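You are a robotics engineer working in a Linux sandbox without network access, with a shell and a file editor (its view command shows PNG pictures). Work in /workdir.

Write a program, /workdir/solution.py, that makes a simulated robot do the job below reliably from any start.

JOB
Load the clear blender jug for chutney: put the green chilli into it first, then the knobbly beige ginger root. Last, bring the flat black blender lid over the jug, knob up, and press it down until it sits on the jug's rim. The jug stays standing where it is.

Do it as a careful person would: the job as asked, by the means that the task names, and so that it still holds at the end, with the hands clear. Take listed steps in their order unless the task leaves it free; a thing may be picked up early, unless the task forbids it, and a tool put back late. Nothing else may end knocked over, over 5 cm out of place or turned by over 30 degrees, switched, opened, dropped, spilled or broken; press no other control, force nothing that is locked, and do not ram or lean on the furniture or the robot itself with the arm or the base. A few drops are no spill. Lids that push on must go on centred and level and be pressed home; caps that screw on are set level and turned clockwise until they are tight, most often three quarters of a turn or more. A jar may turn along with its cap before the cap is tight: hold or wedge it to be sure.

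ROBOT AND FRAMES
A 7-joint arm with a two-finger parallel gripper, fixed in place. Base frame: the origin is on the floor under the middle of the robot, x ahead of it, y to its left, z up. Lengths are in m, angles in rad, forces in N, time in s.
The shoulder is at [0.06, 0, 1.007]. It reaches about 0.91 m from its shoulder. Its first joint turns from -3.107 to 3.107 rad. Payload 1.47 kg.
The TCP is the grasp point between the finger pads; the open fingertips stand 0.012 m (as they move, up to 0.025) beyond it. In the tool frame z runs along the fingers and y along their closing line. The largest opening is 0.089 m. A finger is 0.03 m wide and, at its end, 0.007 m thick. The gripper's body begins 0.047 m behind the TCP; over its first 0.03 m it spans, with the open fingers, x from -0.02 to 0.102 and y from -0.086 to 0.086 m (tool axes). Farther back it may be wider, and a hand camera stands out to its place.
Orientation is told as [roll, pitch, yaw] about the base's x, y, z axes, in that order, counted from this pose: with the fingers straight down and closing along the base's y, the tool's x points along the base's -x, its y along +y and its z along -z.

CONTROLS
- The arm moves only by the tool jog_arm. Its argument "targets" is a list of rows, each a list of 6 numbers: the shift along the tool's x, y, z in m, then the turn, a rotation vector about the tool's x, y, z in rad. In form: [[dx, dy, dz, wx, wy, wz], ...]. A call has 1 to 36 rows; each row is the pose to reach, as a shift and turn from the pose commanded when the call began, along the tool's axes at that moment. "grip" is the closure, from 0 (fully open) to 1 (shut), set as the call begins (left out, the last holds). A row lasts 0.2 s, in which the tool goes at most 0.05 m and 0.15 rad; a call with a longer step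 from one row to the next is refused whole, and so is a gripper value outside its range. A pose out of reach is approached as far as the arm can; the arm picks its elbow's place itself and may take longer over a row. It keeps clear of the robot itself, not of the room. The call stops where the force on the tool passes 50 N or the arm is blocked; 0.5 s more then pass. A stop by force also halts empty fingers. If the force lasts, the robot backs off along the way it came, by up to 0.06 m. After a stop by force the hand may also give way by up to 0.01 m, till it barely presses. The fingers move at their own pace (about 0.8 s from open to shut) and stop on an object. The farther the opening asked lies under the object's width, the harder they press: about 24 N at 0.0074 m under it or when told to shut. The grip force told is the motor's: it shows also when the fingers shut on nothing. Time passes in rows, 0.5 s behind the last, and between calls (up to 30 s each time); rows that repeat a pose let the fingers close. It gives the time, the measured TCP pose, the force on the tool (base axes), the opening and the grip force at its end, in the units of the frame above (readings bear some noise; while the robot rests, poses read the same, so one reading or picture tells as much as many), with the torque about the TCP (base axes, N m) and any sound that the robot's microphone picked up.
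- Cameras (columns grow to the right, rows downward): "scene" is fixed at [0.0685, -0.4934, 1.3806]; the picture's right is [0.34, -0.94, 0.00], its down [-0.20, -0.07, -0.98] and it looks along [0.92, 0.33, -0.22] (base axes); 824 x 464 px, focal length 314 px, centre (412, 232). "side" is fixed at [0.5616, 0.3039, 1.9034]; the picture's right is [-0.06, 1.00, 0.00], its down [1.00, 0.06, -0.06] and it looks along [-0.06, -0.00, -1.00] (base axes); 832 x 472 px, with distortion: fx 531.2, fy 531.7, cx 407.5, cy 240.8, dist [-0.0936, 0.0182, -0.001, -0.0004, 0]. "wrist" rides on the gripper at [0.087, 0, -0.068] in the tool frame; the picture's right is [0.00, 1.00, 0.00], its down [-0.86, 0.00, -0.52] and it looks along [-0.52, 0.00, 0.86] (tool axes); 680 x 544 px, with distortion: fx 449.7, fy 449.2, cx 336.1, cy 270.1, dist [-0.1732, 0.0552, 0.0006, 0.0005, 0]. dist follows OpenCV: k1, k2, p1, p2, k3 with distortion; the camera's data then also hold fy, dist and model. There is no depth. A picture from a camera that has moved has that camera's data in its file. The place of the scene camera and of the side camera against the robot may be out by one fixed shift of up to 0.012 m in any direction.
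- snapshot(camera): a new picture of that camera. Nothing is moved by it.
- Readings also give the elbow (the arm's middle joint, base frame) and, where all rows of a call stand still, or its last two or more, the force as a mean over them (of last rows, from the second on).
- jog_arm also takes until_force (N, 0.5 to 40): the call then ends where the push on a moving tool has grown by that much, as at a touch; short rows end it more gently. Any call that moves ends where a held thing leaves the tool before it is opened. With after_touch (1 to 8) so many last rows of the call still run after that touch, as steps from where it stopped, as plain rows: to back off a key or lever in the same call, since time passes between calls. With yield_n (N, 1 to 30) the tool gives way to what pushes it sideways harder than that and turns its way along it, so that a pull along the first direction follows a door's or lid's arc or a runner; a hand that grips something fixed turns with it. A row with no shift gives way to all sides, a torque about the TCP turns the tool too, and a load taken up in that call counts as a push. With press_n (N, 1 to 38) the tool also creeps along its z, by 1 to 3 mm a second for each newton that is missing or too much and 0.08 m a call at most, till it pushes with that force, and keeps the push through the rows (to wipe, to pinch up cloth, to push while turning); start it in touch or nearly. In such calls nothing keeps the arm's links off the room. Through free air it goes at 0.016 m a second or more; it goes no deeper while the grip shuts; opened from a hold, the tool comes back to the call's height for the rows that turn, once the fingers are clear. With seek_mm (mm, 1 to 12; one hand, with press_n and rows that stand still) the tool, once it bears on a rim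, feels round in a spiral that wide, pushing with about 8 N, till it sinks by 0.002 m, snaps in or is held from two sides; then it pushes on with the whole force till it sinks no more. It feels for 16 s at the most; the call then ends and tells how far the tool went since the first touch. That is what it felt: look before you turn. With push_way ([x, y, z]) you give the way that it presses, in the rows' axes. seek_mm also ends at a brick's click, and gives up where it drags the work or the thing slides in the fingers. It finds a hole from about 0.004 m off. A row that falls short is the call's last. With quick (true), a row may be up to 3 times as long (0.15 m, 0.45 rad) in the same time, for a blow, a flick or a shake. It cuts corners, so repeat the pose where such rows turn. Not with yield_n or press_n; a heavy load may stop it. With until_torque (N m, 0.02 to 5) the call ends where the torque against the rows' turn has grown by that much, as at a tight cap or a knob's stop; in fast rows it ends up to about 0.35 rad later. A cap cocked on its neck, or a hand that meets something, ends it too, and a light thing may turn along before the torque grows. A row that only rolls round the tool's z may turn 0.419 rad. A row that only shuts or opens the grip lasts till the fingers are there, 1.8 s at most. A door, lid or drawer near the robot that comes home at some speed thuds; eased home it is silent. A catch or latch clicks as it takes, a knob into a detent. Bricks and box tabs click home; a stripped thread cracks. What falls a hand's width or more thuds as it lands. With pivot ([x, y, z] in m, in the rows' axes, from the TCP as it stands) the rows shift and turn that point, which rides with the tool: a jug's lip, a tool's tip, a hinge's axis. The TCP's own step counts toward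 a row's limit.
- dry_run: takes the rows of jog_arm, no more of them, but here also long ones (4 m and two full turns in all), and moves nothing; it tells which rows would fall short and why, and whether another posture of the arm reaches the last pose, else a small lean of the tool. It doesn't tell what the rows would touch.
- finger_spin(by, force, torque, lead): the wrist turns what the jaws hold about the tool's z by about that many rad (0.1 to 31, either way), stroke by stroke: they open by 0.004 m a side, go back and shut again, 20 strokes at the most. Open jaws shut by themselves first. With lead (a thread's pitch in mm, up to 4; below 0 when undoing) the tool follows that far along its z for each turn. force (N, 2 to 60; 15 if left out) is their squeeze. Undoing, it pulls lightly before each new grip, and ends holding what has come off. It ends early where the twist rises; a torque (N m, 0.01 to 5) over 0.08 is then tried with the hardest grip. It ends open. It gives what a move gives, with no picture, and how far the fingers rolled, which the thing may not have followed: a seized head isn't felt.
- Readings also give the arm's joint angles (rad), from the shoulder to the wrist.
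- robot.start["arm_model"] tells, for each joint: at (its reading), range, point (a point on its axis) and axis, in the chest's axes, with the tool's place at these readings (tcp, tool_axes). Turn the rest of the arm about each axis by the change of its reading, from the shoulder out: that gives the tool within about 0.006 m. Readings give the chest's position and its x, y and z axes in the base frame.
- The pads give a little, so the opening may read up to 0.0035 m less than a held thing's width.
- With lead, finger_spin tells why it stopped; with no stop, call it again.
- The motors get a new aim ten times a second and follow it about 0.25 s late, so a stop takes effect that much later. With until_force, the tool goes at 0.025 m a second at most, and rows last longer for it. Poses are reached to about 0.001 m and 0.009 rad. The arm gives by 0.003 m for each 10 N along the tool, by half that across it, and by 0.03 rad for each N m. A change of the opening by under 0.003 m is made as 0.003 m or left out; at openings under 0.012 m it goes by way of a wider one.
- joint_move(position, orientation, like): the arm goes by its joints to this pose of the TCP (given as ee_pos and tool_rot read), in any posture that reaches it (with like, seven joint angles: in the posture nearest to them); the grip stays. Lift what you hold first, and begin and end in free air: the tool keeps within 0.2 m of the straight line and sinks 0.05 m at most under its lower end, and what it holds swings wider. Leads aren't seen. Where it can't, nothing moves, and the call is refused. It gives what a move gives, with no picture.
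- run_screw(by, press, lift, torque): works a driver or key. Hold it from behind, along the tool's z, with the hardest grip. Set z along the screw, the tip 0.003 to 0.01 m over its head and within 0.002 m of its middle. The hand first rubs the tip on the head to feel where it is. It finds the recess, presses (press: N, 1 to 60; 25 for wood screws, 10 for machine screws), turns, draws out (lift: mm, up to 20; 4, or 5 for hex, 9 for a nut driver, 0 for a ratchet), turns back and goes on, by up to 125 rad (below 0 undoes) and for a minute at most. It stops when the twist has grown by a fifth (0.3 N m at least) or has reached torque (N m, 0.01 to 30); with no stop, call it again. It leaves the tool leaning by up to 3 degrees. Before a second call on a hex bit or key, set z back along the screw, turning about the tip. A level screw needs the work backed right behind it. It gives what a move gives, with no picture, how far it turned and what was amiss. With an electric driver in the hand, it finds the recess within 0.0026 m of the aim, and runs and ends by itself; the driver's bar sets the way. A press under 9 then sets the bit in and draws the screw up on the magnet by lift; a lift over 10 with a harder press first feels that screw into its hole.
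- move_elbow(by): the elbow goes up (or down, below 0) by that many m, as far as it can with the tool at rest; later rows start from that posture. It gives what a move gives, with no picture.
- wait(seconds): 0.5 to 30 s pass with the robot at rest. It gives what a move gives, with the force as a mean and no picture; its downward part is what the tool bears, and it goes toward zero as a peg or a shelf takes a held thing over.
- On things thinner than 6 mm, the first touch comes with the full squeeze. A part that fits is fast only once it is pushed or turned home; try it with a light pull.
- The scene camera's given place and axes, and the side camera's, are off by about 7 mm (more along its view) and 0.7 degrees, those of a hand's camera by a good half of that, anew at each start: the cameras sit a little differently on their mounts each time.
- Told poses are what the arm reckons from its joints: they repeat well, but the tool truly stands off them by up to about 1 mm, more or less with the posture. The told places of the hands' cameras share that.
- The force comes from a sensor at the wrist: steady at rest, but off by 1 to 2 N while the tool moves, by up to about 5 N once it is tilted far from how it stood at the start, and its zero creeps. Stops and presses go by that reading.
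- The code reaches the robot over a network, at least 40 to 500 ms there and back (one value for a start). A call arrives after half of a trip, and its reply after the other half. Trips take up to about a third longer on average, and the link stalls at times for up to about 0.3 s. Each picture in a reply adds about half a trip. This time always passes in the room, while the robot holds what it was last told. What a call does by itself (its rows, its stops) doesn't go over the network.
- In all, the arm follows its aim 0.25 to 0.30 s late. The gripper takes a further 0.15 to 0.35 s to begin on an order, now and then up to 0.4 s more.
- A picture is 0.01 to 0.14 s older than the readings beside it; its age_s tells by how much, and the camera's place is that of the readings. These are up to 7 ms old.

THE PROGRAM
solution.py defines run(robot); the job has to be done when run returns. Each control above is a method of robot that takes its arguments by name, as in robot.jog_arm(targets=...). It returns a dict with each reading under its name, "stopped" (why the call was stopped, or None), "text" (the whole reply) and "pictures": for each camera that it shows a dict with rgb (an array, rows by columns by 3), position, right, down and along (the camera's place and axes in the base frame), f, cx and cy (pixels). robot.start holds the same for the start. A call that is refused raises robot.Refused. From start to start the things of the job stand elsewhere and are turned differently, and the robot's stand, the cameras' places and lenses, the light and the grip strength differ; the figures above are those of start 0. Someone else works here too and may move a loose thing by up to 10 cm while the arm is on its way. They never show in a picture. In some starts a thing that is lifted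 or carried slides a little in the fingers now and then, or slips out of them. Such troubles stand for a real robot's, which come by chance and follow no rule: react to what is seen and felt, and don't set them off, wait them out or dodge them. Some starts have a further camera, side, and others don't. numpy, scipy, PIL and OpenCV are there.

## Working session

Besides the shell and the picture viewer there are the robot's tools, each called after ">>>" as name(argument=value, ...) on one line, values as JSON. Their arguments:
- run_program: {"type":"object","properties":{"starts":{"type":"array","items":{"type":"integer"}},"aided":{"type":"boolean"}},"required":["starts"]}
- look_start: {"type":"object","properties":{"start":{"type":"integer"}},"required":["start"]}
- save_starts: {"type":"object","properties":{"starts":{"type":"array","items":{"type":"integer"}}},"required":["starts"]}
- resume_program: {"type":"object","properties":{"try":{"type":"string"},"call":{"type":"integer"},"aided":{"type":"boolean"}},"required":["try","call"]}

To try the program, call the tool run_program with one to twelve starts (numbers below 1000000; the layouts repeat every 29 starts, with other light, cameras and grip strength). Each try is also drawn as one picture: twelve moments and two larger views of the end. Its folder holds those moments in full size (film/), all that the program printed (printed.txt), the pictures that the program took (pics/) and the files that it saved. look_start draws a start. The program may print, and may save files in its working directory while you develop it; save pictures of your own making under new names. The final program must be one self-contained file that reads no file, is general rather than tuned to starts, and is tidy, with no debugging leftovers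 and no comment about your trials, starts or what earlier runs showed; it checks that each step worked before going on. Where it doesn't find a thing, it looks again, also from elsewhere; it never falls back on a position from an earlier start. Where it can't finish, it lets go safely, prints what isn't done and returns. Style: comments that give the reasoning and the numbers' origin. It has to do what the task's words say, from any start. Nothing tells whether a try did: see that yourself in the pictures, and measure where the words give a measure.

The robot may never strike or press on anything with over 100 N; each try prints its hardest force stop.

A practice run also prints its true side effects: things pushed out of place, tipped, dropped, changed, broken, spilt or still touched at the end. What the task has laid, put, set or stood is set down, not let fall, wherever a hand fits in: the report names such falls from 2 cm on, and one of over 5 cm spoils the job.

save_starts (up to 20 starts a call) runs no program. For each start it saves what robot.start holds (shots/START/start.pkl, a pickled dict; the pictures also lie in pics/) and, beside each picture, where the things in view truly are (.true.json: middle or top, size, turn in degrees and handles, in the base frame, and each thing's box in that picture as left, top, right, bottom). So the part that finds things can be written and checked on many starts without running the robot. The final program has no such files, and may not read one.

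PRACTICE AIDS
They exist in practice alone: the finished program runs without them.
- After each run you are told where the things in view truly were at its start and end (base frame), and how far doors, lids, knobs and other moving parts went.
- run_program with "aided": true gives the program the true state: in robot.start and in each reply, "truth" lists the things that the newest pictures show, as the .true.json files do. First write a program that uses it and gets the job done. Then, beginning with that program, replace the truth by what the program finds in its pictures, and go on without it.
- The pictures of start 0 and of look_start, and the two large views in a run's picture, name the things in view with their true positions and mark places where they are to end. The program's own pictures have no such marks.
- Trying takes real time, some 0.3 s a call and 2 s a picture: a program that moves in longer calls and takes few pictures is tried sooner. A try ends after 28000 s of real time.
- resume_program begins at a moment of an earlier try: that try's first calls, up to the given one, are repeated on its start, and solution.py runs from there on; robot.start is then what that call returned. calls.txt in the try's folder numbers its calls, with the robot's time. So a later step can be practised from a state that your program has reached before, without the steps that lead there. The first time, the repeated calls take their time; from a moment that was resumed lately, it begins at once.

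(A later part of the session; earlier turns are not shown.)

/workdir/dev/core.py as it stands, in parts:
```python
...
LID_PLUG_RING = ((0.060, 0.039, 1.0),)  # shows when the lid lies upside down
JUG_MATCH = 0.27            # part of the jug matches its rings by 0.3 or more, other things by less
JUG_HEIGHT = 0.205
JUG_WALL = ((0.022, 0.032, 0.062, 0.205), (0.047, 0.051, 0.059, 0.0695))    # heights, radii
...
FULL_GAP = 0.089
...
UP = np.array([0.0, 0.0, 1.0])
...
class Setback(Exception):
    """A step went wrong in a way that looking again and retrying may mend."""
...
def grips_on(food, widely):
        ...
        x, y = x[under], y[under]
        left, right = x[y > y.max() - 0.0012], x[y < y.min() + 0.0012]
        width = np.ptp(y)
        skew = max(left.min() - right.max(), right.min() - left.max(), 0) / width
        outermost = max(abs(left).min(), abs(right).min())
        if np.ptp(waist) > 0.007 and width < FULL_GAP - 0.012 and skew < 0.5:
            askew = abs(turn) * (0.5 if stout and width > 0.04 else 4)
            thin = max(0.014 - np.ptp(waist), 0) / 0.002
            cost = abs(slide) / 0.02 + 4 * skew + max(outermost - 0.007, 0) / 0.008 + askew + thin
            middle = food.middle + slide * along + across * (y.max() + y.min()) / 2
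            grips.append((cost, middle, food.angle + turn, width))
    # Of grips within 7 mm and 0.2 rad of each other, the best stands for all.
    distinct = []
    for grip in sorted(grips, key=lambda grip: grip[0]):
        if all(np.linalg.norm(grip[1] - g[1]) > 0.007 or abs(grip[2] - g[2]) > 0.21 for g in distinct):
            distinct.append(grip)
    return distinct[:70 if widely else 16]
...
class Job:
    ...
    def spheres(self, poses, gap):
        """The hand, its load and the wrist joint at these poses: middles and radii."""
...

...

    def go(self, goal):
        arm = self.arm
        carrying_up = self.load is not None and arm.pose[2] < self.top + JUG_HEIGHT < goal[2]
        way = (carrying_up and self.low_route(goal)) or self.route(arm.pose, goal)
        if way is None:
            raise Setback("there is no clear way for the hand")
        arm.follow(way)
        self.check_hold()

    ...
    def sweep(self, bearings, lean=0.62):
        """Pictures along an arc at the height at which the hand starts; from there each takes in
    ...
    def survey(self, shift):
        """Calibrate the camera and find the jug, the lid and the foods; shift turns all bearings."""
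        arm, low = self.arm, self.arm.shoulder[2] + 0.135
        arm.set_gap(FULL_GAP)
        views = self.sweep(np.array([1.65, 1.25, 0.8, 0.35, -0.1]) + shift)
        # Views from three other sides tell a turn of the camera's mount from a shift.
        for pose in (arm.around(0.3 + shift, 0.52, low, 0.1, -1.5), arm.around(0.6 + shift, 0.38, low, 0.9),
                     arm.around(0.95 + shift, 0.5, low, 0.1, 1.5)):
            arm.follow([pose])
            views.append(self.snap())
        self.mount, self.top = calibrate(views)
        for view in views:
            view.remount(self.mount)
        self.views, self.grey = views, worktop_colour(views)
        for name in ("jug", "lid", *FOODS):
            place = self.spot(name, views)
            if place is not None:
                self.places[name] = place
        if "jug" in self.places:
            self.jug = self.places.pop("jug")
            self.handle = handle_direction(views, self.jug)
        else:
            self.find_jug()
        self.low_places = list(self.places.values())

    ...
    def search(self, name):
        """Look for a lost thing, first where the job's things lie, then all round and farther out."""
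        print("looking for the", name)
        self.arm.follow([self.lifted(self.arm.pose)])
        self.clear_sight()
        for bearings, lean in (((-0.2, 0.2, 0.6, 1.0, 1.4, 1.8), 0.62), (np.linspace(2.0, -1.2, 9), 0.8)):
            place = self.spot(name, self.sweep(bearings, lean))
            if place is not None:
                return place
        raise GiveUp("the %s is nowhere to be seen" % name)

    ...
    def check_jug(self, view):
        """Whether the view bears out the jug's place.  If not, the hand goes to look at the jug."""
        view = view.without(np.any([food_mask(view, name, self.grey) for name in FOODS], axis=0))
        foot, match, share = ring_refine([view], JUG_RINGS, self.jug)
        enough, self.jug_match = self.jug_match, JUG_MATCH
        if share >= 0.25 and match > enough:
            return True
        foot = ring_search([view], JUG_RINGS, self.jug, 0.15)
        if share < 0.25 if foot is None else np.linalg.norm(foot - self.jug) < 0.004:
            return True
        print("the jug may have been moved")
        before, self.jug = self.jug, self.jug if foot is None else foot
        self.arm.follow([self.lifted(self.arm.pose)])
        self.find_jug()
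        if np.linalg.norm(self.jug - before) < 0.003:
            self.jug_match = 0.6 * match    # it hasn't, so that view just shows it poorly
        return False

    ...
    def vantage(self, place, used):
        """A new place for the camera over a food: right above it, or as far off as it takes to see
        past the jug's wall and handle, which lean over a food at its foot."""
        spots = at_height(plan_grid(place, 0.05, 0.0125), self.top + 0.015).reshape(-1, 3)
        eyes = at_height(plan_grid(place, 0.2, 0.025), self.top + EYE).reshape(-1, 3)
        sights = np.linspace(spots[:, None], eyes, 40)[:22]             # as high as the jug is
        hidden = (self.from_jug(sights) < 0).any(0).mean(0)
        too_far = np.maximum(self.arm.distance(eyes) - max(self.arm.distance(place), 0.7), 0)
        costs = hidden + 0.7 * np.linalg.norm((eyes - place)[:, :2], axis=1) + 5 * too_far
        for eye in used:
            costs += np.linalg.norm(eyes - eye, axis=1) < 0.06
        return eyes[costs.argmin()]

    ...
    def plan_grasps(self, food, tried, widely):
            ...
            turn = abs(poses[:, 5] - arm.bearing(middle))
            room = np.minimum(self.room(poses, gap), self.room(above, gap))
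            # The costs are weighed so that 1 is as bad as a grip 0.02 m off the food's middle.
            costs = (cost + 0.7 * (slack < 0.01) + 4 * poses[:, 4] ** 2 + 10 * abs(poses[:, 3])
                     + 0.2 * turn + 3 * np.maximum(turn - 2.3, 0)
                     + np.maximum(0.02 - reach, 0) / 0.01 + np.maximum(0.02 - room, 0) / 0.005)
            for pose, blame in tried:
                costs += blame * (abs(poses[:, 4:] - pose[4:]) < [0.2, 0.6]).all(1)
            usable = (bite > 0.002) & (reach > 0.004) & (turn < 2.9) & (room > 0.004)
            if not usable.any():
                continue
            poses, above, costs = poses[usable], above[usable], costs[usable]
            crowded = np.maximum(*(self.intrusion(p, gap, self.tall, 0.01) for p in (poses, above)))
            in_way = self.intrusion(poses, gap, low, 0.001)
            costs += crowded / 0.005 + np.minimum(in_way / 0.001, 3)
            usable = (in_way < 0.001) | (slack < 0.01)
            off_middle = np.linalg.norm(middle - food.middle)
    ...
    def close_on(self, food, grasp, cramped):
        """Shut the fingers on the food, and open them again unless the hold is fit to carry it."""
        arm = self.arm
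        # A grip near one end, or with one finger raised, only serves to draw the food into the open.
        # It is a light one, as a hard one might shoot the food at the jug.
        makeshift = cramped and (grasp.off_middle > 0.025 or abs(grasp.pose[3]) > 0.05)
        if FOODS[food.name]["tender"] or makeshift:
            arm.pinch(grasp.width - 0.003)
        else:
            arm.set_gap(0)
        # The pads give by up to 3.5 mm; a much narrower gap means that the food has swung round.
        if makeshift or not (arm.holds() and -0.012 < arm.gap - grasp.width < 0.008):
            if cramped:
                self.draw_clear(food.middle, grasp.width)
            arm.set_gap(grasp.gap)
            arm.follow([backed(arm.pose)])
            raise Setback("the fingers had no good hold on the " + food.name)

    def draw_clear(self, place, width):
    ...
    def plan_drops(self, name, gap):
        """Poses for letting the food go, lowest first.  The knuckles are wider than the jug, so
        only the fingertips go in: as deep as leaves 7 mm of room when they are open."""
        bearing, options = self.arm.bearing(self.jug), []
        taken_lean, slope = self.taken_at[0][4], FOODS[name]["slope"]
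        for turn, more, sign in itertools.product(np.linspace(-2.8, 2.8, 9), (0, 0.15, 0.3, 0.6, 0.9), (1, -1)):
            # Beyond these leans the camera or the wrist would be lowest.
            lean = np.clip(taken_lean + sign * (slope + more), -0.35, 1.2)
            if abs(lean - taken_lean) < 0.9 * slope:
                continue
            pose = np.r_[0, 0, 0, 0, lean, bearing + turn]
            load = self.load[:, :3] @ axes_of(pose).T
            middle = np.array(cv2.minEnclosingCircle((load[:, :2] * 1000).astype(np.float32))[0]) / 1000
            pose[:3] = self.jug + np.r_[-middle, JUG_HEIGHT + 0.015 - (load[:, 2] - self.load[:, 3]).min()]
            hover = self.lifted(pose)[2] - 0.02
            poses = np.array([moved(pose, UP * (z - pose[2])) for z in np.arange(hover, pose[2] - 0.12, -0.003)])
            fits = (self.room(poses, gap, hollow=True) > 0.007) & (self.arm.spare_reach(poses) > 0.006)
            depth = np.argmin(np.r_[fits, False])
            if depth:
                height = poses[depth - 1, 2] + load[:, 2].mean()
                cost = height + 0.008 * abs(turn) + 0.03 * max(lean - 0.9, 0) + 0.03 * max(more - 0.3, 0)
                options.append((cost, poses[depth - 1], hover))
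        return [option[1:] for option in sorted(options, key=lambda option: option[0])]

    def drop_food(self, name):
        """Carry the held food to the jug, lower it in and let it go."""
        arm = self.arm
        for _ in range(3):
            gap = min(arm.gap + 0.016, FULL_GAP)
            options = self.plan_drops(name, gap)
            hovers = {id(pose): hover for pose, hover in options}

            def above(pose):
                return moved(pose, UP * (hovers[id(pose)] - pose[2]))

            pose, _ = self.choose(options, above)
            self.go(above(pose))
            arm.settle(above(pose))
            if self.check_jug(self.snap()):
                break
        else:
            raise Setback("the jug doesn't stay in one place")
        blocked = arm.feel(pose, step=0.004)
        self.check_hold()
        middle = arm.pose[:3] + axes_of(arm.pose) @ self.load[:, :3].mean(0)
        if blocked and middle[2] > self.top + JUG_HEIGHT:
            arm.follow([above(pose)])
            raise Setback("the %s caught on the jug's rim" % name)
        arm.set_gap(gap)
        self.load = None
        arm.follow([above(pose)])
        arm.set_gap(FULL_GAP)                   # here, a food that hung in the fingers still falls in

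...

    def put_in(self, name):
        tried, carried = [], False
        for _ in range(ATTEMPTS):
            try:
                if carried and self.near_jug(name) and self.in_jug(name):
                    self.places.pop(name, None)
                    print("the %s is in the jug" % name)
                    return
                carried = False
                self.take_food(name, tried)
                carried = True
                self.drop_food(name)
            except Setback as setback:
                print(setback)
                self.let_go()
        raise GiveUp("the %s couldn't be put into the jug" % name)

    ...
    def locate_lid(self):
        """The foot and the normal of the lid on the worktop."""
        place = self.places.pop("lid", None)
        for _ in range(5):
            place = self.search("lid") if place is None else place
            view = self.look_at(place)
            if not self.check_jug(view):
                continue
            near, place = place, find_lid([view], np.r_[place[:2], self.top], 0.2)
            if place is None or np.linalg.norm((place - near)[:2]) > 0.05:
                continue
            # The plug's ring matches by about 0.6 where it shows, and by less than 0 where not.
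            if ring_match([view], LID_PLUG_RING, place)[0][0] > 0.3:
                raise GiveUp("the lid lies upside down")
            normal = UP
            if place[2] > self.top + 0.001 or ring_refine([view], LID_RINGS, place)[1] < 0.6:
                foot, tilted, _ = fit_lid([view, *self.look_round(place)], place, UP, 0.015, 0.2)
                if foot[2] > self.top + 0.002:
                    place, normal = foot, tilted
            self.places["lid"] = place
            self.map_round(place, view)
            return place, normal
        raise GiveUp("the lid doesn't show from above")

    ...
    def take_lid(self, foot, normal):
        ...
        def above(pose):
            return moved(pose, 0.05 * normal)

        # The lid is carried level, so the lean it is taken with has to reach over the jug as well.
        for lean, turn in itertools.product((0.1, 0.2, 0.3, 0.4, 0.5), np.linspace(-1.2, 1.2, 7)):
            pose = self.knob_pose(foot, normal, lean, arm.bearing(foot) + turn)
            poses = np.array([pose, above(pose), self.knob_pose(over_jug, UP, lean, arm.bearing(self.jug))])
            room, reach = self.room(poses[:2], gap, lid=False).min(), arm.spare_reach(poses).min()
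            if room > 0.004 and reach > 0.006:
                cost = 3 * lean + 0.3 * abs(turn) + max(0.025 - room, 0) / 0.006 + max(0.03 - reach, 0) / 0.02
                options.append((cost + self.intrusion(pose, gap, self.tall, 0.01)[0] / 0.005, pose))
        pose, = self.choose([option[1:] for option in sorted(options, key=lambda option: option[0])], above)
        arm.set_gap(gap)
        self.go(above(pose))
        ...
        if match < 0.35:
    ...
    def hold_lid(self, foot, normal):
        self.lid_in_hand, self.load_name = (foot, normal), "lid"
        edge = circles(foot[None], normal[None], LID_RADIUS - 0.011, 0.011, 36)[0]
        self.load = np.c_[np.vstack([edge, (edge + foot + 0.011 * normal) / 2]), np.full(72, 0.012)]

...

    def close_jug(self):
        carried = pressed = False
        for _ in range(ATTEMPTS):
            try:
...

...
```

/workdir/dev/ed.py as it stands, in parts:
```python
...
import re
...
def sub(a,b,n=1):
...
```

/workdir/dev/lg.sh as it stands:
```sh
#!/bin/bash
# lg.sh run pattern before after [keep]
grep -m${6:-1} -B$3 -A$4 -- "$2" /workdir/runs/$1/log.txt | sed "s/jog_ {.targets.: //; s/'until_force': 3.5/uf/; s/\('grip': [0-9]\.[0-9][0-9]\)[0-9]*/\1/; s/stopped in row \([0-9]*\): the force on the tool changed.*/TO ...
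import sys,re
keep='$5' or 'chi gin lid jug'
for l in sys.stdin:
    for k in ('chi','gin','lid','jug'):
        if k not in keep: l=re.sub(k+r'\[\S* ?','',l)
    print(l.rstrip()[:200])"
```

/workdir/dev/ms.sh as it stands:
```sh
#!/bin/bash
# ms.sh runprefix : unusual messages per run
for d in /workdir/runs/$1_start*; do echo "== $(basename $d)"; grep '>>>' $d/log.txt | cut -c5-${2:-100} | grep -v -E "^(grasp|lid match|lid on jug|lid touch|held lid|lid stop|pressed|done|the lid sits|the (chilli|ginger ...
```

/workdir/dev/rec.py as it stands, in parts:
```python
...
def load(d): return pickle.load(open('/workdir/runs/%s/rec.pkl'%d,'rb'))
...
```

```bash
cd /workdir && dev/ms.sh 038 120 | paste -sd' ' | sed 's/ == /\n/g'; cd dev && cat > e3.py <<'EOF'
from ed import *
sub('''            raise Setback("the fingers had no good hold on the " + food.name)
''','''            raise Setback("the %s has to be taken anew, by a better hold" % food.name)
''')
sub('''JUG_MATCH = 0.27            # part of the jug matches its rings by 0.3 or more, other things by less
''','''JUG_MATCH = 0.27            # a part of the jug matches its rings by 0.3 or more, other things by less
''')
sub('''        for bearings, lean in (((-0.2''','''        # The pictures of one sweep overlap by about half.
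        for bearings, lean in (((-0.2''')
sub('''        views = self.sweep(np.array([1.65''','''        # The worktop runs along the robot's front and left side.
        views = self.sweep(np.array([1.65''')
sub('''        """Look for a lost thing, first where the job's things lie, then all round and farther out."""''',
    '''        """Look for a lost thing, first along the worktop, then all round and farther out."""''')
sub('''        if share >= 0.25 and match > enough:
''','''        # Under a quarter of the rings says nothing either way; 4 mm is the lid's play.
        if share >= 0.25 and match > enough:
''')
sub('''        for eye in used:
''','''        # Per unit of cost: all of the place hidden, 1.4 m aside, or 0.2 m beyond the camera's reach.
        for eye in used:
''')
sub('''        # Per unit of cost: all of the place hidden, 1.4 m aside, or 0.2 m beyond the camera's reach.
''','')
sub('''        costs = hidden + 0.7 *''','''        # A tenth of the place hidden is as bad as a view from 0.14 m aside, or 0.02 m out of reach.
        costs = hidden + 0.7 *''')
sub('''            usable = (bite > 0.002) &''','''            # The last joint turns by 3.1 rad either way; poses are reached to about 2 mm.
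            usable = (bite > 0.002) &''')
sub('''                height = poses[depth - 1, 2] + load[:, 2].mean()
''','''                # The cost is the food's height, plus a few mm for poses that strain the wrist.
                height = poses[depth - 1, 2] + load[:, 2].mean()
''')
sub('''            gap = min(arm.gap + 0.016, FULL_GAP)
''','''            gap = min(arm.gap + 0.016, FULL_GAP)        # 8 mm a side frees a knob or a bend
''')
sub('''            normal = UP
            if place[2] > self.top + 0.001''','''            normal = UP
            # A lid that lies high, or matches worse than a level one, may lean on a utensil.
            if place[2] > self.top + 0.001''')
sub('''            if room > 0.004 and reach > 0.006:
''','''            if room > 0.004 and reach > 0.006:
                # As with the foods: upright is best, and the last 0.03 m of room or reach cost extra.
''')
sub('''        self.lid_in_hand, self.load_name = (foot, normal), "lid"
''','''        """Note how the lid sits in the hand, and fill it with two rings of spheres."""
        self.lid_in_hand, self.load_name = (foot, normal), "lid"
''')
sub('''    def put_in(self, name):
''','''    def put_in(self, name):
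        """Take the food to the jug until a picture shows it inside."""
''')
sub('''    def close_jug(self):
''','''    def close_jug(self):
        """Put the lid on until it has been pressed home and pictures show it seated."""
''')
sub('''    def go(self, goal):
''','''    def go(self, goal):
        """Move to a pose clear of things, and make sure that a load has come along."""
''')
sub('''            cost = abs(slide) / 0.02 + 4 * skew''','''            # A cost of 1 is as bad as a grip 0.02 m off the middle of mass.
            cost = abs(slide) / 0.02 + 4 * skew''')
EOF
python3 e3.py && python3 t15.py 037_start73 038_start86 && grep -n -i -E "start [0-9]|trial|run[s ] |earlier|debug|truth|open\(|pickle|test" core.py; awk 'length>115' core.py; cp core.py ../solution.py; wc -l ../solution.py
```

```text
== 038_start80
038_start81 the ginger isn't where it was
038_start82
038_start83
038_start84 the lid isn't where it was
038_start85 the fingers didn't close on the lid's knob
038_start86 the fingers didn't come down on both sides of the chilli the fingers didn't come down on both sides of the chilli the fingers didn't come down on both sides of the chilli the ginger isn't where it was
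037_start73 109 109 ('done: the chilli and the ginger are in the jug and its lid is on',)
038_start86 133 133 ('done: the chilli and the ginger are in the jug and its lid is on',)
556:        grid = grid[[cv2.pointPolygonTest(polygon, tuple(1000 * p), True) > 2 for p in grid]]
642:    # height, which runs from one long edge to the tip's edge or to the other long edge.
1010:        # The worktop runs along the robot's front and left side.
1605 ../solution.py
```

```bash
cd /workdir && cmp dev/core.py solution.py && wc -l solution.py && dev/lg.sh 038_start86 "didn't come down" 8 3 chi | head -80
```

```text
1605 solution.py
19 join  43.8 [0.7184,0.1531,1.0986] [0.002,0.485,-2.916] F[0.0,0.2,0.2] gap 0.0887 q[0.2,0.3,0.0,1.4,-0.0,0.9,0.0]
20 snap   chi[0.762,0.163,0.81]/145.0/0
21 dry_ {'targets': 7} every row is in reach
22 1,'grip': 0.68} 48.4 [0.7185,0.153,1.0985] [0.0,0.485,-2.916] F[0.2,0.1,0.1] gap 0.0279 q[0.2,0.3,-0.0,1.4,-0.0,0.9,0.0]
23 14} 51.8 [0.7391,0.1604,0.8778] [-0.201,0.002,2.512] F[0.2,0.0,0.2] gap 0.0279 q[0.2,0.8,-0.1,1.2,0.2,1.0,0.7]
24 snap   chi[0.762,0.163,0.81]/145.0/0
25 17,uf} 56.1 [0.7449,0.1677,0.8334] [-0.201,0.002,2.513] F[0.2,-0.1,0.1] gap 0.0279 q[0.2,0.9,-0.1,1.2,0.2,0.9,0.7] TOUCH r17
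26 3} 57.3 [0.7394,0.1608,0.8784] [-0.197,0.0,2.512] F[0.2,0.0,0.3] gap 0.0279 q[0.2,0.8,-0.1,1.2,0.2,1.0,0.7]
>>> the fingers didn't come down on both sides of the chilli
27 wait {'seconds': 1.0} 58.9 [0.7394,0.1609,0.878] [-0.197,-0.002,2.513] F[0.1,-0.2,-0.1] gap 0.0279 q[0.2,0.8,-0.1,1.2,0.2,1.0,0.7]
28 14} 62.5 [0.7177,0.1522,1.0986] [-0.004,0.483,-2.916] F[0.0,-0.1,-0.2] gap 0.0279 q[0.2,0.3,0.0,1.4,-0.0,0.9,0.0]
29 1,'grip': 0.0} 64.3 [0.7178,0.1523,1.0983] [-0.004,0.482,-2.916] F[0.2,0.0,-0.1] gap 0.0887 q[0.2,0.3,0.0,1.4,-0.0,0.9,0.0]
```

```bash
cd /workdir && sed -n 1,420p solution.py
```

```text
"""Load the blender jug: the chilli goes in, then the ginger, then the lid is pressed on.

Everything is found with the wrist camera, the only one that can be brought close.  A survey
calibrates that camera and maps the worktop; every thing is looked at again right before the
hand acts on it, and every step is checked by finger gap, touch and picture.

A pose is [x, y, z, roll, lean, heading]: heading is the compass direction of the hand's camera
side, lean swings the fingers toward that side, roll swings them along their closing line.
"""
import copy
import itertools
from collections import namedtuple

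import cv2
import numpy as np
from scipy import ndimage
from scipy.optimize import least_squares
from scipy.spatial import ConvexHull, cKDTree
from scipy.spatial.transform import Rotation

# ---- The things' shapes (m), measured in rectified wrist pictures -------------------------------
# Circles that show as edges: (radius, height over the thing's foot, weight in the match).
JUG_RINGS = ((0.0295, 0.028, 1.0),      # steel hub
             (0.047, 0.022, 0.7),       # black foot
             (0.059, 0.062, 0.5),       # where the bowl turns into the wall
             (0.0695, 0.205, 1.0),      # rim, outside
             (0.0665, 0.205, 0.5))      # rim, inside
LID_RINGS = ((0.072, 0.0215, 1.0),      # edge
             (0.024, 0.035, 0.7))       # knob
LID_PLUG_RING = ((0.060, 0.039, 1.0),)  # shows when the lid lies upside down
JUG_MATCH = 0.27            # a part of the jug matches its rings by 0.3 or more, other things by less
JUG_HEIGHT = 0.205
JUG_WALL = ((0.022, 0.032, 0.062, 0.205), (0.047, 0.051, 0.059, 0.0695))    # heights, radii
# The handle's middle line as (distance from the jug's axis, height), and its tube's radius.
HANDLE = np.array([(0.072, 0.177), (0.098, 0.173), (0.109, 0.158), (0.109, 0.100),
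                   (0.100, 0.088), (0.072, 0.072)])
HANDLE_TUBE = 0.0085
LID_RADIUS, LID_HEIGHT = 0.073, 0.039
LID_SHOULDER = 0.0245       # the lid's top beside the knob, over its foot
LID_PLUG = 0.012            # how deep the plug under the lid sinks into the jug
KNOB = 0.050                # the knob's width between the pads
# Per food: its thickness, its area (m^2) and length from above, how steeply it is held over the jug
# and whether it is tender.  The chilli is as long as the jug is wide, so it would jam if it went in
# level, and it is hollow, so the jaws' full 20 to 30 N may crush it.
FOODS = {"chilli": dict(thick=0.015, area=15.5e-4, length=0.112, slope=0.75, tender=True),
         "ginger": dict(thick=0.026, area=38.5e-4, length=0.097, slope=0.35, tender=False)}
GLOSS = 0.007               # how wide a lamp's white reflection is on the chilli
UTENSIL = 0.03              # how high the utensils on the worktop lie
STOVE = 0.17                # how high the stove stands with what is on it

# ---- The hand (tool frame), from the robot's description and pictures of it ---------------------
FULL_GAP = 0.089
CAMERA = np.array([0.087, 0.0, -0.068])
CAMERA_TILT = 0.544         # at this lean the camera looks straight down: atan(0.52 / 0.86)
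FINGERS_DOWN = np.diag([-1.0, 1.0, -1.0])
UP = np.array([0.0, 0.0, 1.0])
EYE = 0.40                  # m; with the camera so high, the fingertips stay 0.07 m over the jug
MARGINS = (0.025, 0.01)     # m kept from the jug, and from other tall things, which are mapped too large
ROW = (0.04, 0.125)         # m and rad per row, a fifth under the robot's limits
TOUCH = 3.5                 # N; a moving tool's force reading is off by up to 2 N
SKIM = 0.0015               # m between fingertips and worktop, whose height is known to 1 mm
ATTEMPTS = 24               # per thing; enough even if every other carry slips
PRESS = 15.0                # N; firm, yet its sideways part stays too small to shove the jug

# A way to take a food: the hand's pose and opening, the food's width there, the distance from its
# middle, and how far a utensil is in the fingers' way.
Grasp = namedtuple("Grasp", "pose gap width off_middle in_way")


class Setback(Exception):
    """A step went wrong in a way that looking again and retrying may mend."""


class GiveUp(Exception):
    """The job can't be finished."""


# ==== Geometry ===================================================================================

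def wrap(angle):
    return (angle + np.pi) % (2 * np.pi) - np.pi


def compass(angle):
    return np.array([np.cos(angle), np.sin(angle), 0.0])


def at_height(places, z):
    """Points (x, y) of a plan, put on the level z."""
    return np.concatenate([places, np.full(places.shape[:-1] + (1,), z)], -1)


def direction(start, end):
    return np.arctan2(end[1] - start[1], end[0] - start[0])


def axes_of(pose):
    """The tool's axes as columns; takes one pose or an array of them."""
    angles = np.asarray(pose)[..., 3:] + [0, 0, np.pi]
    return Rotation.from_euler("xyz", angles).as_matrix() @ FINGERS_DOWN


def tipped(pose, pivot, normal):
    """The pose turned about the pivot by the least turn that takes the vertical to the normal."""
    axis = np.cross(UP, normal)
    turn = Rotation.from_rotvec(axis * tilt_of(normal) / (np.linalg.norm(axis) + 1e-12)).as_matrix()
    roll, lean, yaw = Rotation.from_matrix(turn @ axes_of(pose) @ FINGERS_DOWN).as_euler("xyz")
    return np.r_[pivot + turn @ (pose[:3] - pivot), roll, lean, pose[5] + wrap(yaw - np.pi - pose[5])]


def moved(pose, shift):
    return np.r_[pose[:3] + shift, pose[3:]]


def backed(pose, by=0.05):
    """The pose drawn back along the fingers."""
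    return moved(pose, -by * axes_of(pose)[:, 2])


def steps(way, shift, turn):
    """Poses along straight legs through the given ones, at most so far apart."""
    out = []
    for a, b in zip(way, way[1:]):
        n = max(np.linalg.norm((b - a)[:3]) / shift, np.abs((b - a)[3:]).sum() / turn, 1)
        out += list(np.linspace(a, b, int(np.ceil(n)) + 1)[1:])
    return np.array(out)


def tip_reach(gap):
    """How far the fingertips stand beyond the TCP: they ride on links of 0.055 m, which gives
    the described 0.012 m when open and 0.025 m at the most."""
    return np.sqrt(0.055 ** 2 - (gap / 2 - 0.009) ** 2) - 0.030


def hand_spheres(gap):
    """Spheres (x, y, z, radius) that fill the hand at this opening."""
    tip, half = tip_reach(gap), gap / 2
    rods = [((0.037, 0, -0.125, 0.006), (0.093, 0, -0.083, 0.006)),        # camera's stalk
            ((0.093, 0, -0.083, 0.021), (0.093, 0, -0.083, 0.021)),        # camera
            ((-0.040, 0, -0.090, 0.022), (-0.040, 0, -0.106, 0.022)),      # box opposite to it
            ((0, 0, -0.150, 0.046), (0, 0, -0.280, 0.046))]                # wrist
    for side in (-1, 1):
        for x in (-0.0115, 0, 0.0115):                                     # finger
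            rods += [((x, side * (half + 0.0035), tip - 0.0035, 0.0035),
                      (x, side * (half + 0.0035), tip - 0.015, 0.0035)),
                     ((x * 0.8, side * (half + 0.006), tip - 0.020, 0.006),
                      (x * 0.7, side * (half + 0.009), tip - 0.046, 0.009))]
        elbow = (0, side * (0.046 + 0.38 * gap), -0.024 - 0.51 * gap, 0.008)
        rods += [((0, side * (half + 0.012), tip - 0.046, 0.008), elbow),  # knuckles
                 (elbow, (0, side * 0.040, -0.085, 0.008))]
        for x, y in itertools.product((-1, 1), (0.013, 0.039)):            # body
            rods.append(((x * 0.012, side * y, -0.059, 0.013), (x * 0.023, side * y * 0.8, -0.140, 0.016)))
    out = []
    for a, b in np.array(rods, float):
        out += list(np.linspace(a, b, int(np.linalg.norm((b - a)[:3]) / a[3]) + 2))
    return np.array(out)


def handle_line(foot, angle, count=40):
    """Points along the middle of the jug's handle, for one direction of it or several."""
    run_ = np.r_[0, np.cumsum(np.linalg.norm(np.diff(HANDLE, axis=0), axis=1))]
    at = np.linspace(0, run_[-1], count)
    out, height = np.interp(at, run_, HANDLE[:, 0]), np.interp(at, run_, HANDLE[:, 1])
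    angle = np.asarray(angle)[..., None]
    return foot + np.stack(np.broadcast_arrays(out * np.cos(angle), out * np.sin(angle), height), -1)


def circles(feet, normals, radius, height, count=120):
    """One circle of points about each foot, square to its normal: (feet, count, 3)."""
    u = np.cross(normals, [0.6, 0.8, 0.0])
    u /= np.linalg.norm(u, axis=-1, keepdims=True)
    v = np.cross(normals, u)
    t = np.linspace(0, 2 * np.pi, count, endpoint=False)[:, None]
    return (feet + height * normals)[:, None] + radius * (np.cos(t) * u[:, None] + np.sin(t) * v[:, None])


def beside_and_over(beside, over):
    """The distance from an upright cylinder, given how far a point is beside it and over it."""
    return np.where((beside > 0) & (over > 0), np.hypot(beside, over), np.maximum(beside, over))


def tilt_of(normal):
    return float(np.arccos(np.clip(normal[2], -1, 1)))


# ==== Pictures ===================================================================================

class View:
    """A wrist picture with its camera, and a mask of the pixels that the hand leaves free."""

    def __init__(self, picture, pose, gap, mount):
        self.rgb = np.ascontiguousarray(picture["rgb"])
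        self.height, self.width = self.rgb.shape[:2]
        self.told_at = np.array(picture["position"], float)
        told = np.column_stack([picture["right"], picture["down"], picture["along"]])
        self.told_axes = Rotation.from_matrix(told).as_matrix()
        self.K = np.array([[picture["f"], 0, picture["cx"]],
                           [0, picture.get("fy", picture["f"]), picture["cy"]], [0, 0, 1]], float)
        self.dist = np.array(picture.get("dist", np.zeros(5)), float)
        self.pose, self.gap = pose, gap
        # In log brightness, an edge on the black things counts as much as one on the floor.
        self.log = np.log(cv2.GaussianBlur(self.rgb.astype(np.float32).mean(2), (0, 0), 0.7) + 8)
        self.remount(mount)

    def remount(self, mount):
        """Correct the told place by the mount's error: a turn and a shift in the camera's axes."""
        self.axes = self.told_axes @ Rotation.from_rotvec(mount[:3]).as_matrix()
        self.at = self.told_at + self.told_axes @ mount[3:6]
        self.free = np.ones((self.height, self.width), bool)
        tip, tool = tip_reach(self.gap), axes_of(self.pose)
        for side in (-1, 1):
            # A finger and its knuckle as two boxes, 0.003 m larger than they are.
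            for thick, end, back in ((0.015, tip + 0.003, -0.03), (0.043, tip - 0.038, -0.045)):
                box = itertools.product((-0.018, 0.018), side * (self.gap / 2 + np.array([-0.003, thick])),
                                        (end, back))
                self.hide(self.pose[:3] + np.array(list(box)) @ tool.T)

    def hide(self, points):
        """Mask out what the hull of these points covers."""
        mask = self.free.astype(np.uint8)
        cv2.fillConvexPoly(mask, cv2.convexHull(self.project(points).astype(np.int32)), 0)
        self.free, self.fields = mask > 0, {}

    def without(self, mask):
        """A copy of the view in which these pixels, and the edges round them, don't count."""
        view = copy.copy(self)
        view.free, view.fields = self.free & ~ndimage.binary_dilation(mask, iterations=3), {}
        return view

    def project(self, points):
        local = (points - self.at) @ self.axes
        depth = np.maximum(local[..., 2], 1e-3)
        x, y = local[..., 0] / depth, local[..., 1] / depth
        k1, k2, p1, p2, k3 = self.dist
        r2 = np.minimum(x * x + y * y, 1.5)     # the lens model only holds within the picture
        k = 1 + r2 * (k1 + r2 * (k2 + r2 * k3))
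        u = self.K[0, 0] * (x * k + 2 * p1 * x * y + p2 * (r2 + 2 * x * x)) + self.K[0, 2]
        v = self.K[1, 1] * (y * k + 2 * p2 * x * y + p1 * (r2 + 2 * y * y)) + self.K[1, 2]
        return np.clip(np.stack([u, v], -1), -5000, 5000).astype(np.float32)

    def rays(self, pixels):
        """The pixels' directions in the camera's axes."""
        flat = cv2.undistortPointsIter(np.array(pixels, float).reshape(-1, 1, 2), self.K, self.dist, None, None,
                                       (cv2.TERM_CRITERIA_COUNT, 20, 0)).reshape(-1, 2)
        return np.c_[flat, np.ones(len(flat))]

    def on_level(self, pixels, z):
        way = self.rays(pixels) @ self.axes.T
        return self.at + way * ((z - self.at[2]) / np.minimum(way[:, 2], -1e-6))[:, None]

    def read(self, mask, pixels):
        """A mask's values at these pixels; False outside the picture."""
        u, v = np.rint(pixels[..., 0]).astype(int), np.rint(pixels[..., 1]).astype(int)
        inside = (u >= 2) & (v >= 2) & (u < self.width - 2) & (v < self.height - 2)
        return inside & mask[np.clip(v, 0, self.height - 1), np.clip(u, 0, self.width - 1)]

    def sees(self, pixels):
        return self.read(self.free, pixels)

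    def plan(self, image, grid, z):
        """The image as a plan of the level z, and where that plan is valid."""
        pixels = self.project(at_height(grid, z))
        return cv2.remap(image, pixels, None, cv2.INTER_LINEAR, borderMode=cv2.BORDER_REPLICATE), self.sees(pixels)

    def agreement(self, pixels, tangents, blur=0):
        """How well the picture's edges run along the tangents: 1 along, -1 across, 0 on average
        in noise.  Strength hardly counts, so the jug's faint rim weighs as much as its hub."""
        if blur not in self.fields:
            image = cv2.GaussianBlur(self.log, (0, 0), blur) if blur else self.log
            self.fields[blur] = np.dstack(edge_field(image, 0.012 / (1 + blur), self.free))
        field = cv2.remap(self.fields[blur], pixels, None, cv2.INTER_LINEAR)
        x, y = tangents[..., 0], tangents[..., 1]
        return (field[..., 0] * (y * y - x * x) - 2 * field[..., 1] * x * y) / (x * x + y * y + 1e-12)


def edge_field(image, grain, valid):
    """Cosine and sine of twice the gradient's direction, fading out under the grain's level."""
    gx, gy = cv2.Sobel(image, cv2.CV_32F, 1, 0) / 8, cv2.Sobel(image, cv2.CV_32F, 0, 1) / 8
    scale = (valid / (gx * gx + gy * gy + grain ** 2)).astype(np.float32)
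    return (gx * gx - gy * gy) * scale, 2 * gx * gy * scale


def bridged(mask, width):
    """The mask with all gaps filled that are narrower than so many pixels."""
    disc = cv2.getStructuringElement(cv2.MORPH_ELLIPSE, (int(width) | 1,) * 2)
    return cv2.morphologyEx(mask.astype(np.uint8), cv2.MORPH_CLOSE, disc)


def plan_grid(centre, half, cell):
    line = np.arange(-half, half, cell)
    return np.dstack(np.meshgrid(centre[0] + line, centre[1] + line))


def calibrate(views):
    """The camera mount's error and the worktop's height, from features shared by the views.

    The told mount is off by about 4 mm and 0.4 degrees, and the lid has only 4 mm of play.  The
    right mount makes the rays to a feature meet, and most features lie on one level: the worktop.
    """
    sift = cv2.SIFT_create(3000, contrastThreshold=0.015)
    features = []
    for view in views:
        grey = (16 * np.sqrt(view.rgb.mean(2))).astype(np.uint8)       # lifts the dark speckle
        points, marks = sift.detectAndCompute(grey, view.free.astype(np.uint8))
        features.append((view.rays([p.pt for p in points]), marks) if len(points) > 10 else None)
    pairs = []
    for (i, a), (j, b) in itertools.combinations([f for f in enumerate(features) if f[1]], 2):
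        for best, second in cv2.BFMatcher().knnMatch(a[1], b[1], k=2):
            if best.distance < 0.8 * second.distance:
                pairs.append((i, j, a[0][best.queryIdx], b[0][best.trainIdx]))
    if len(pairs) < 200:
        raise Setback("the pictures share too few features")
    first, second, ray_a, ray_b = map(np.array, zip(*pairs))
    told_at, told_axes = np.array([v.told_at for v in views]), np.array([v.told_axes for v in views])

    def meet(x):
        """Per pair: height and range where the rays pass, by how much they miss each other, and
        how far apart they hit the level x[6]."""
        at, axes = told_at + told_axes @ x[3:6], told_axes @ Rotation.from_rotvec(x[:3]).as_matrix()
        a, b = np.einsum("nij,nj->ni", axes[first], ray_a), np.einsum("nij,nj->ni", axes[second], ray_b)
        base, across = at[second] - at[first], np.cross(a, b)
        size = np.linalg.norm(across, axis=1) + 1e-9
        reach = (np.cross(base, b) * across).sum(1) / size ** 2
        hits = [at[k] + ray * ((x[6] - at[k, 2]) / ray[:, 2])[:, None] for k, ray in ((first, a), (second, b))]
        return at[first, 2] + reach * a[:, 2], reach, (base * across).sum(1) / size, (hits[0] - hits[1])[:, :2]

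    x = np.zeros(7)
    heights, reach, miss, _ = meet(x)
    heights = heights[(abs(miss) < 0.015) & (reach > 0.15) & (reach < 0.9)]    # not floor, not hand
    if len(heights) < 100:
        raise Setback("no worktop shows in the pictures")
    x[6] = heights[np.argmax([(abs(heights - z) < 0.008).sum() for z in heights])]
    for tolerance in (0.015, 0.006, 0.003, 0.002):
        _, reach, miss, apart = meet(x)
        level = np.linalg.norm(apart, axis=1) < tolerance
        other = ~level & (abs(miss) < tolerance) & (reach > 0.15) & (reach < 1.6)

        def errors(y):
            # Each in units of its spread: half a pixel, one pixel, and the mount's described error.
            _, _, missed, split = meet(y)
            return np.r_[split[level].ravel() / 0.0007, missed[other] / (0.002 * reach[other]),
                         y[:3] / 0.005, y[3:6] / 0.003]

        x = least_squares(errors, x, loss="soft_l1", x_scale=0.005).x
    if level.sum() < 60:
        raise Setback("the camera's calibration doesn't settle")
    return x[:6], x[6]


def map_worktop(views, top, centre, home, low_things):
    """The worktop's front edge, as lines for inset(), and the points round the centre, from 0.05 m
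    to the stove's height, where something may stand.

    Space is free where a camera looked through it onto the worktop's speckle as a second view
    shows it too, onto one of the low things, or onto the floor between the worktop and home.
    """
    half, cell = 0.66, 0.0015
    grid, speckle, valids = plan_grid(centre, half, cell), [], []
    for view in views:
        plan, valid = view.plan(view.log, grid, top)
        fine = cv2.GaussianBlur(plan, (0, 0), 0.7) - cv2.GaussianBlur(plan, (0, 0), 3)
        speckle.append(fine / np.sqrt(cv2.GaussianBlur(fine * fine, (0, 0), 4) + 0.004 ** 2) * valid)
        valids.append(valid[2::4, 2::4])
    grid, cell = grid[2::4, 2::4], 4 * cell
    bare = np.zeros((len(views),) + grid.shape[:2], bool)
    for (i, a), (j, b) in itertools.combinations(enumerate(speckle), 2):
        if np.linalg.norm(views[i].at - views[j].at) < 0.06:
            continue                            # from one place, everything looks alike
        # Bare worktop correlates by about 0.8, anything else by under 0.4.
        alike = cv2.GaussianBlur(cv2.resize(a * b, grid.shape[1::-1], interpolation=cv2.INTER_AREA), (0, 0), 1.7)
        bare[[i, j]] |= ndimage.binary_opening(alike > 0.5, iterations=2)
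    # Chance likenesses make patches of a few cm^2; those of over 50 cm^2 are worktop.
    patches, _ = ndimage.label(bare.any(0))
    worktop = (patches > 0) & (np.bincount(patches.ravel())[patches] * cell ** 2 > 50e-4)
    if not worktop.any():
        raise Setback("no bare worktop shows in the pictures")
    sides = ConvexHull(grid[worktop]).equations
    edge = sides[sides @ np.r_[home[:2], 1] > 0]
    floor = inset(edge, grid) < 0.02
    known = floor | np.any([np.linalg.norm(grid - p[:2], axis=-1) < 0.085 for p in low_things], 0)
    # Thin utensils, with what they hide, leave strips of up to 0.06 m in the masks.
    clear = [bridged(b | known, 0.063 / cell) * v for b, v in zip(bare, valids)]
    near, points = grid[~floor], []
    for height in np.arange(0.05, STOVE + 0.001, 0.01):
        free = np.zeros(len(near), bool)
        for view, mask in zip(views, clear):
            behind = view.at[:2] + (near - view.at[:2]) / (1 - height / (view.at[2] - top))
            free |= ndimage.map_coordinates(mask, ((behind - grid[0, 0]) / cell).T[::-1], order=0) > 0
        points.append(at_height(near[~free], top + height))
    return edge, np.vstack(points)


def inset(edge, points):
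    """How far points lie behind the worktop's front edge."""
    return -(points[..., :2] @ edge[:, :2].T + edge[:, 2]).max(-1)


def ring_match(views, rings, feet, normals=UP, blur=0):
    """For each foot: the summed edge agreement along the rings, and how many views' worth of them
    was visible."""
    feet = np.atleast_2d(feet)
    normals = np.broadcast_to(normals, feet.shape)
    total, seen, whole = np.zeros(len(feet)), np.zeros(len(feet)), sum(ring[2] for ring in rings)
    for (radius, height, weight), view in itertools.product(rings, views):
        pixels = view.project(circles(feet, normals, radius, height))
        tangents = np.roll(pixels, -1, 1) - np.roll(pixels, 1, 1)
        total += weight / whole * view.agreement(pixels, tangents, blur).mean(1)
        seen += weight / whole * view.sees(pixels).mean(1)
    return total, seen


def ring_refine(views, rings, foot, normal=UP):
    """The best foot within 4 mm on the same level, its match (0.6 to 0.8 for the thing itself,
    under 0.35 for anything else) and the share of the rings seen."""
    feet = foot + np.mgrid[-10:11, -10:11, 0:1].reshape(3, -1).T * 0.0004
    total, seen = ring_match(views, rings, feet, normal)
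    weight, best = np.maximum(total - 0.75 * total.max(), 0) + 1e-12, total.argmax()
    # The added 0.1 keeps a scrap of a ring from passing for the whole thing.
    return weight @ feet / weight.sum(), total[best] / (seen[best] + 0.1), seen[best]
```

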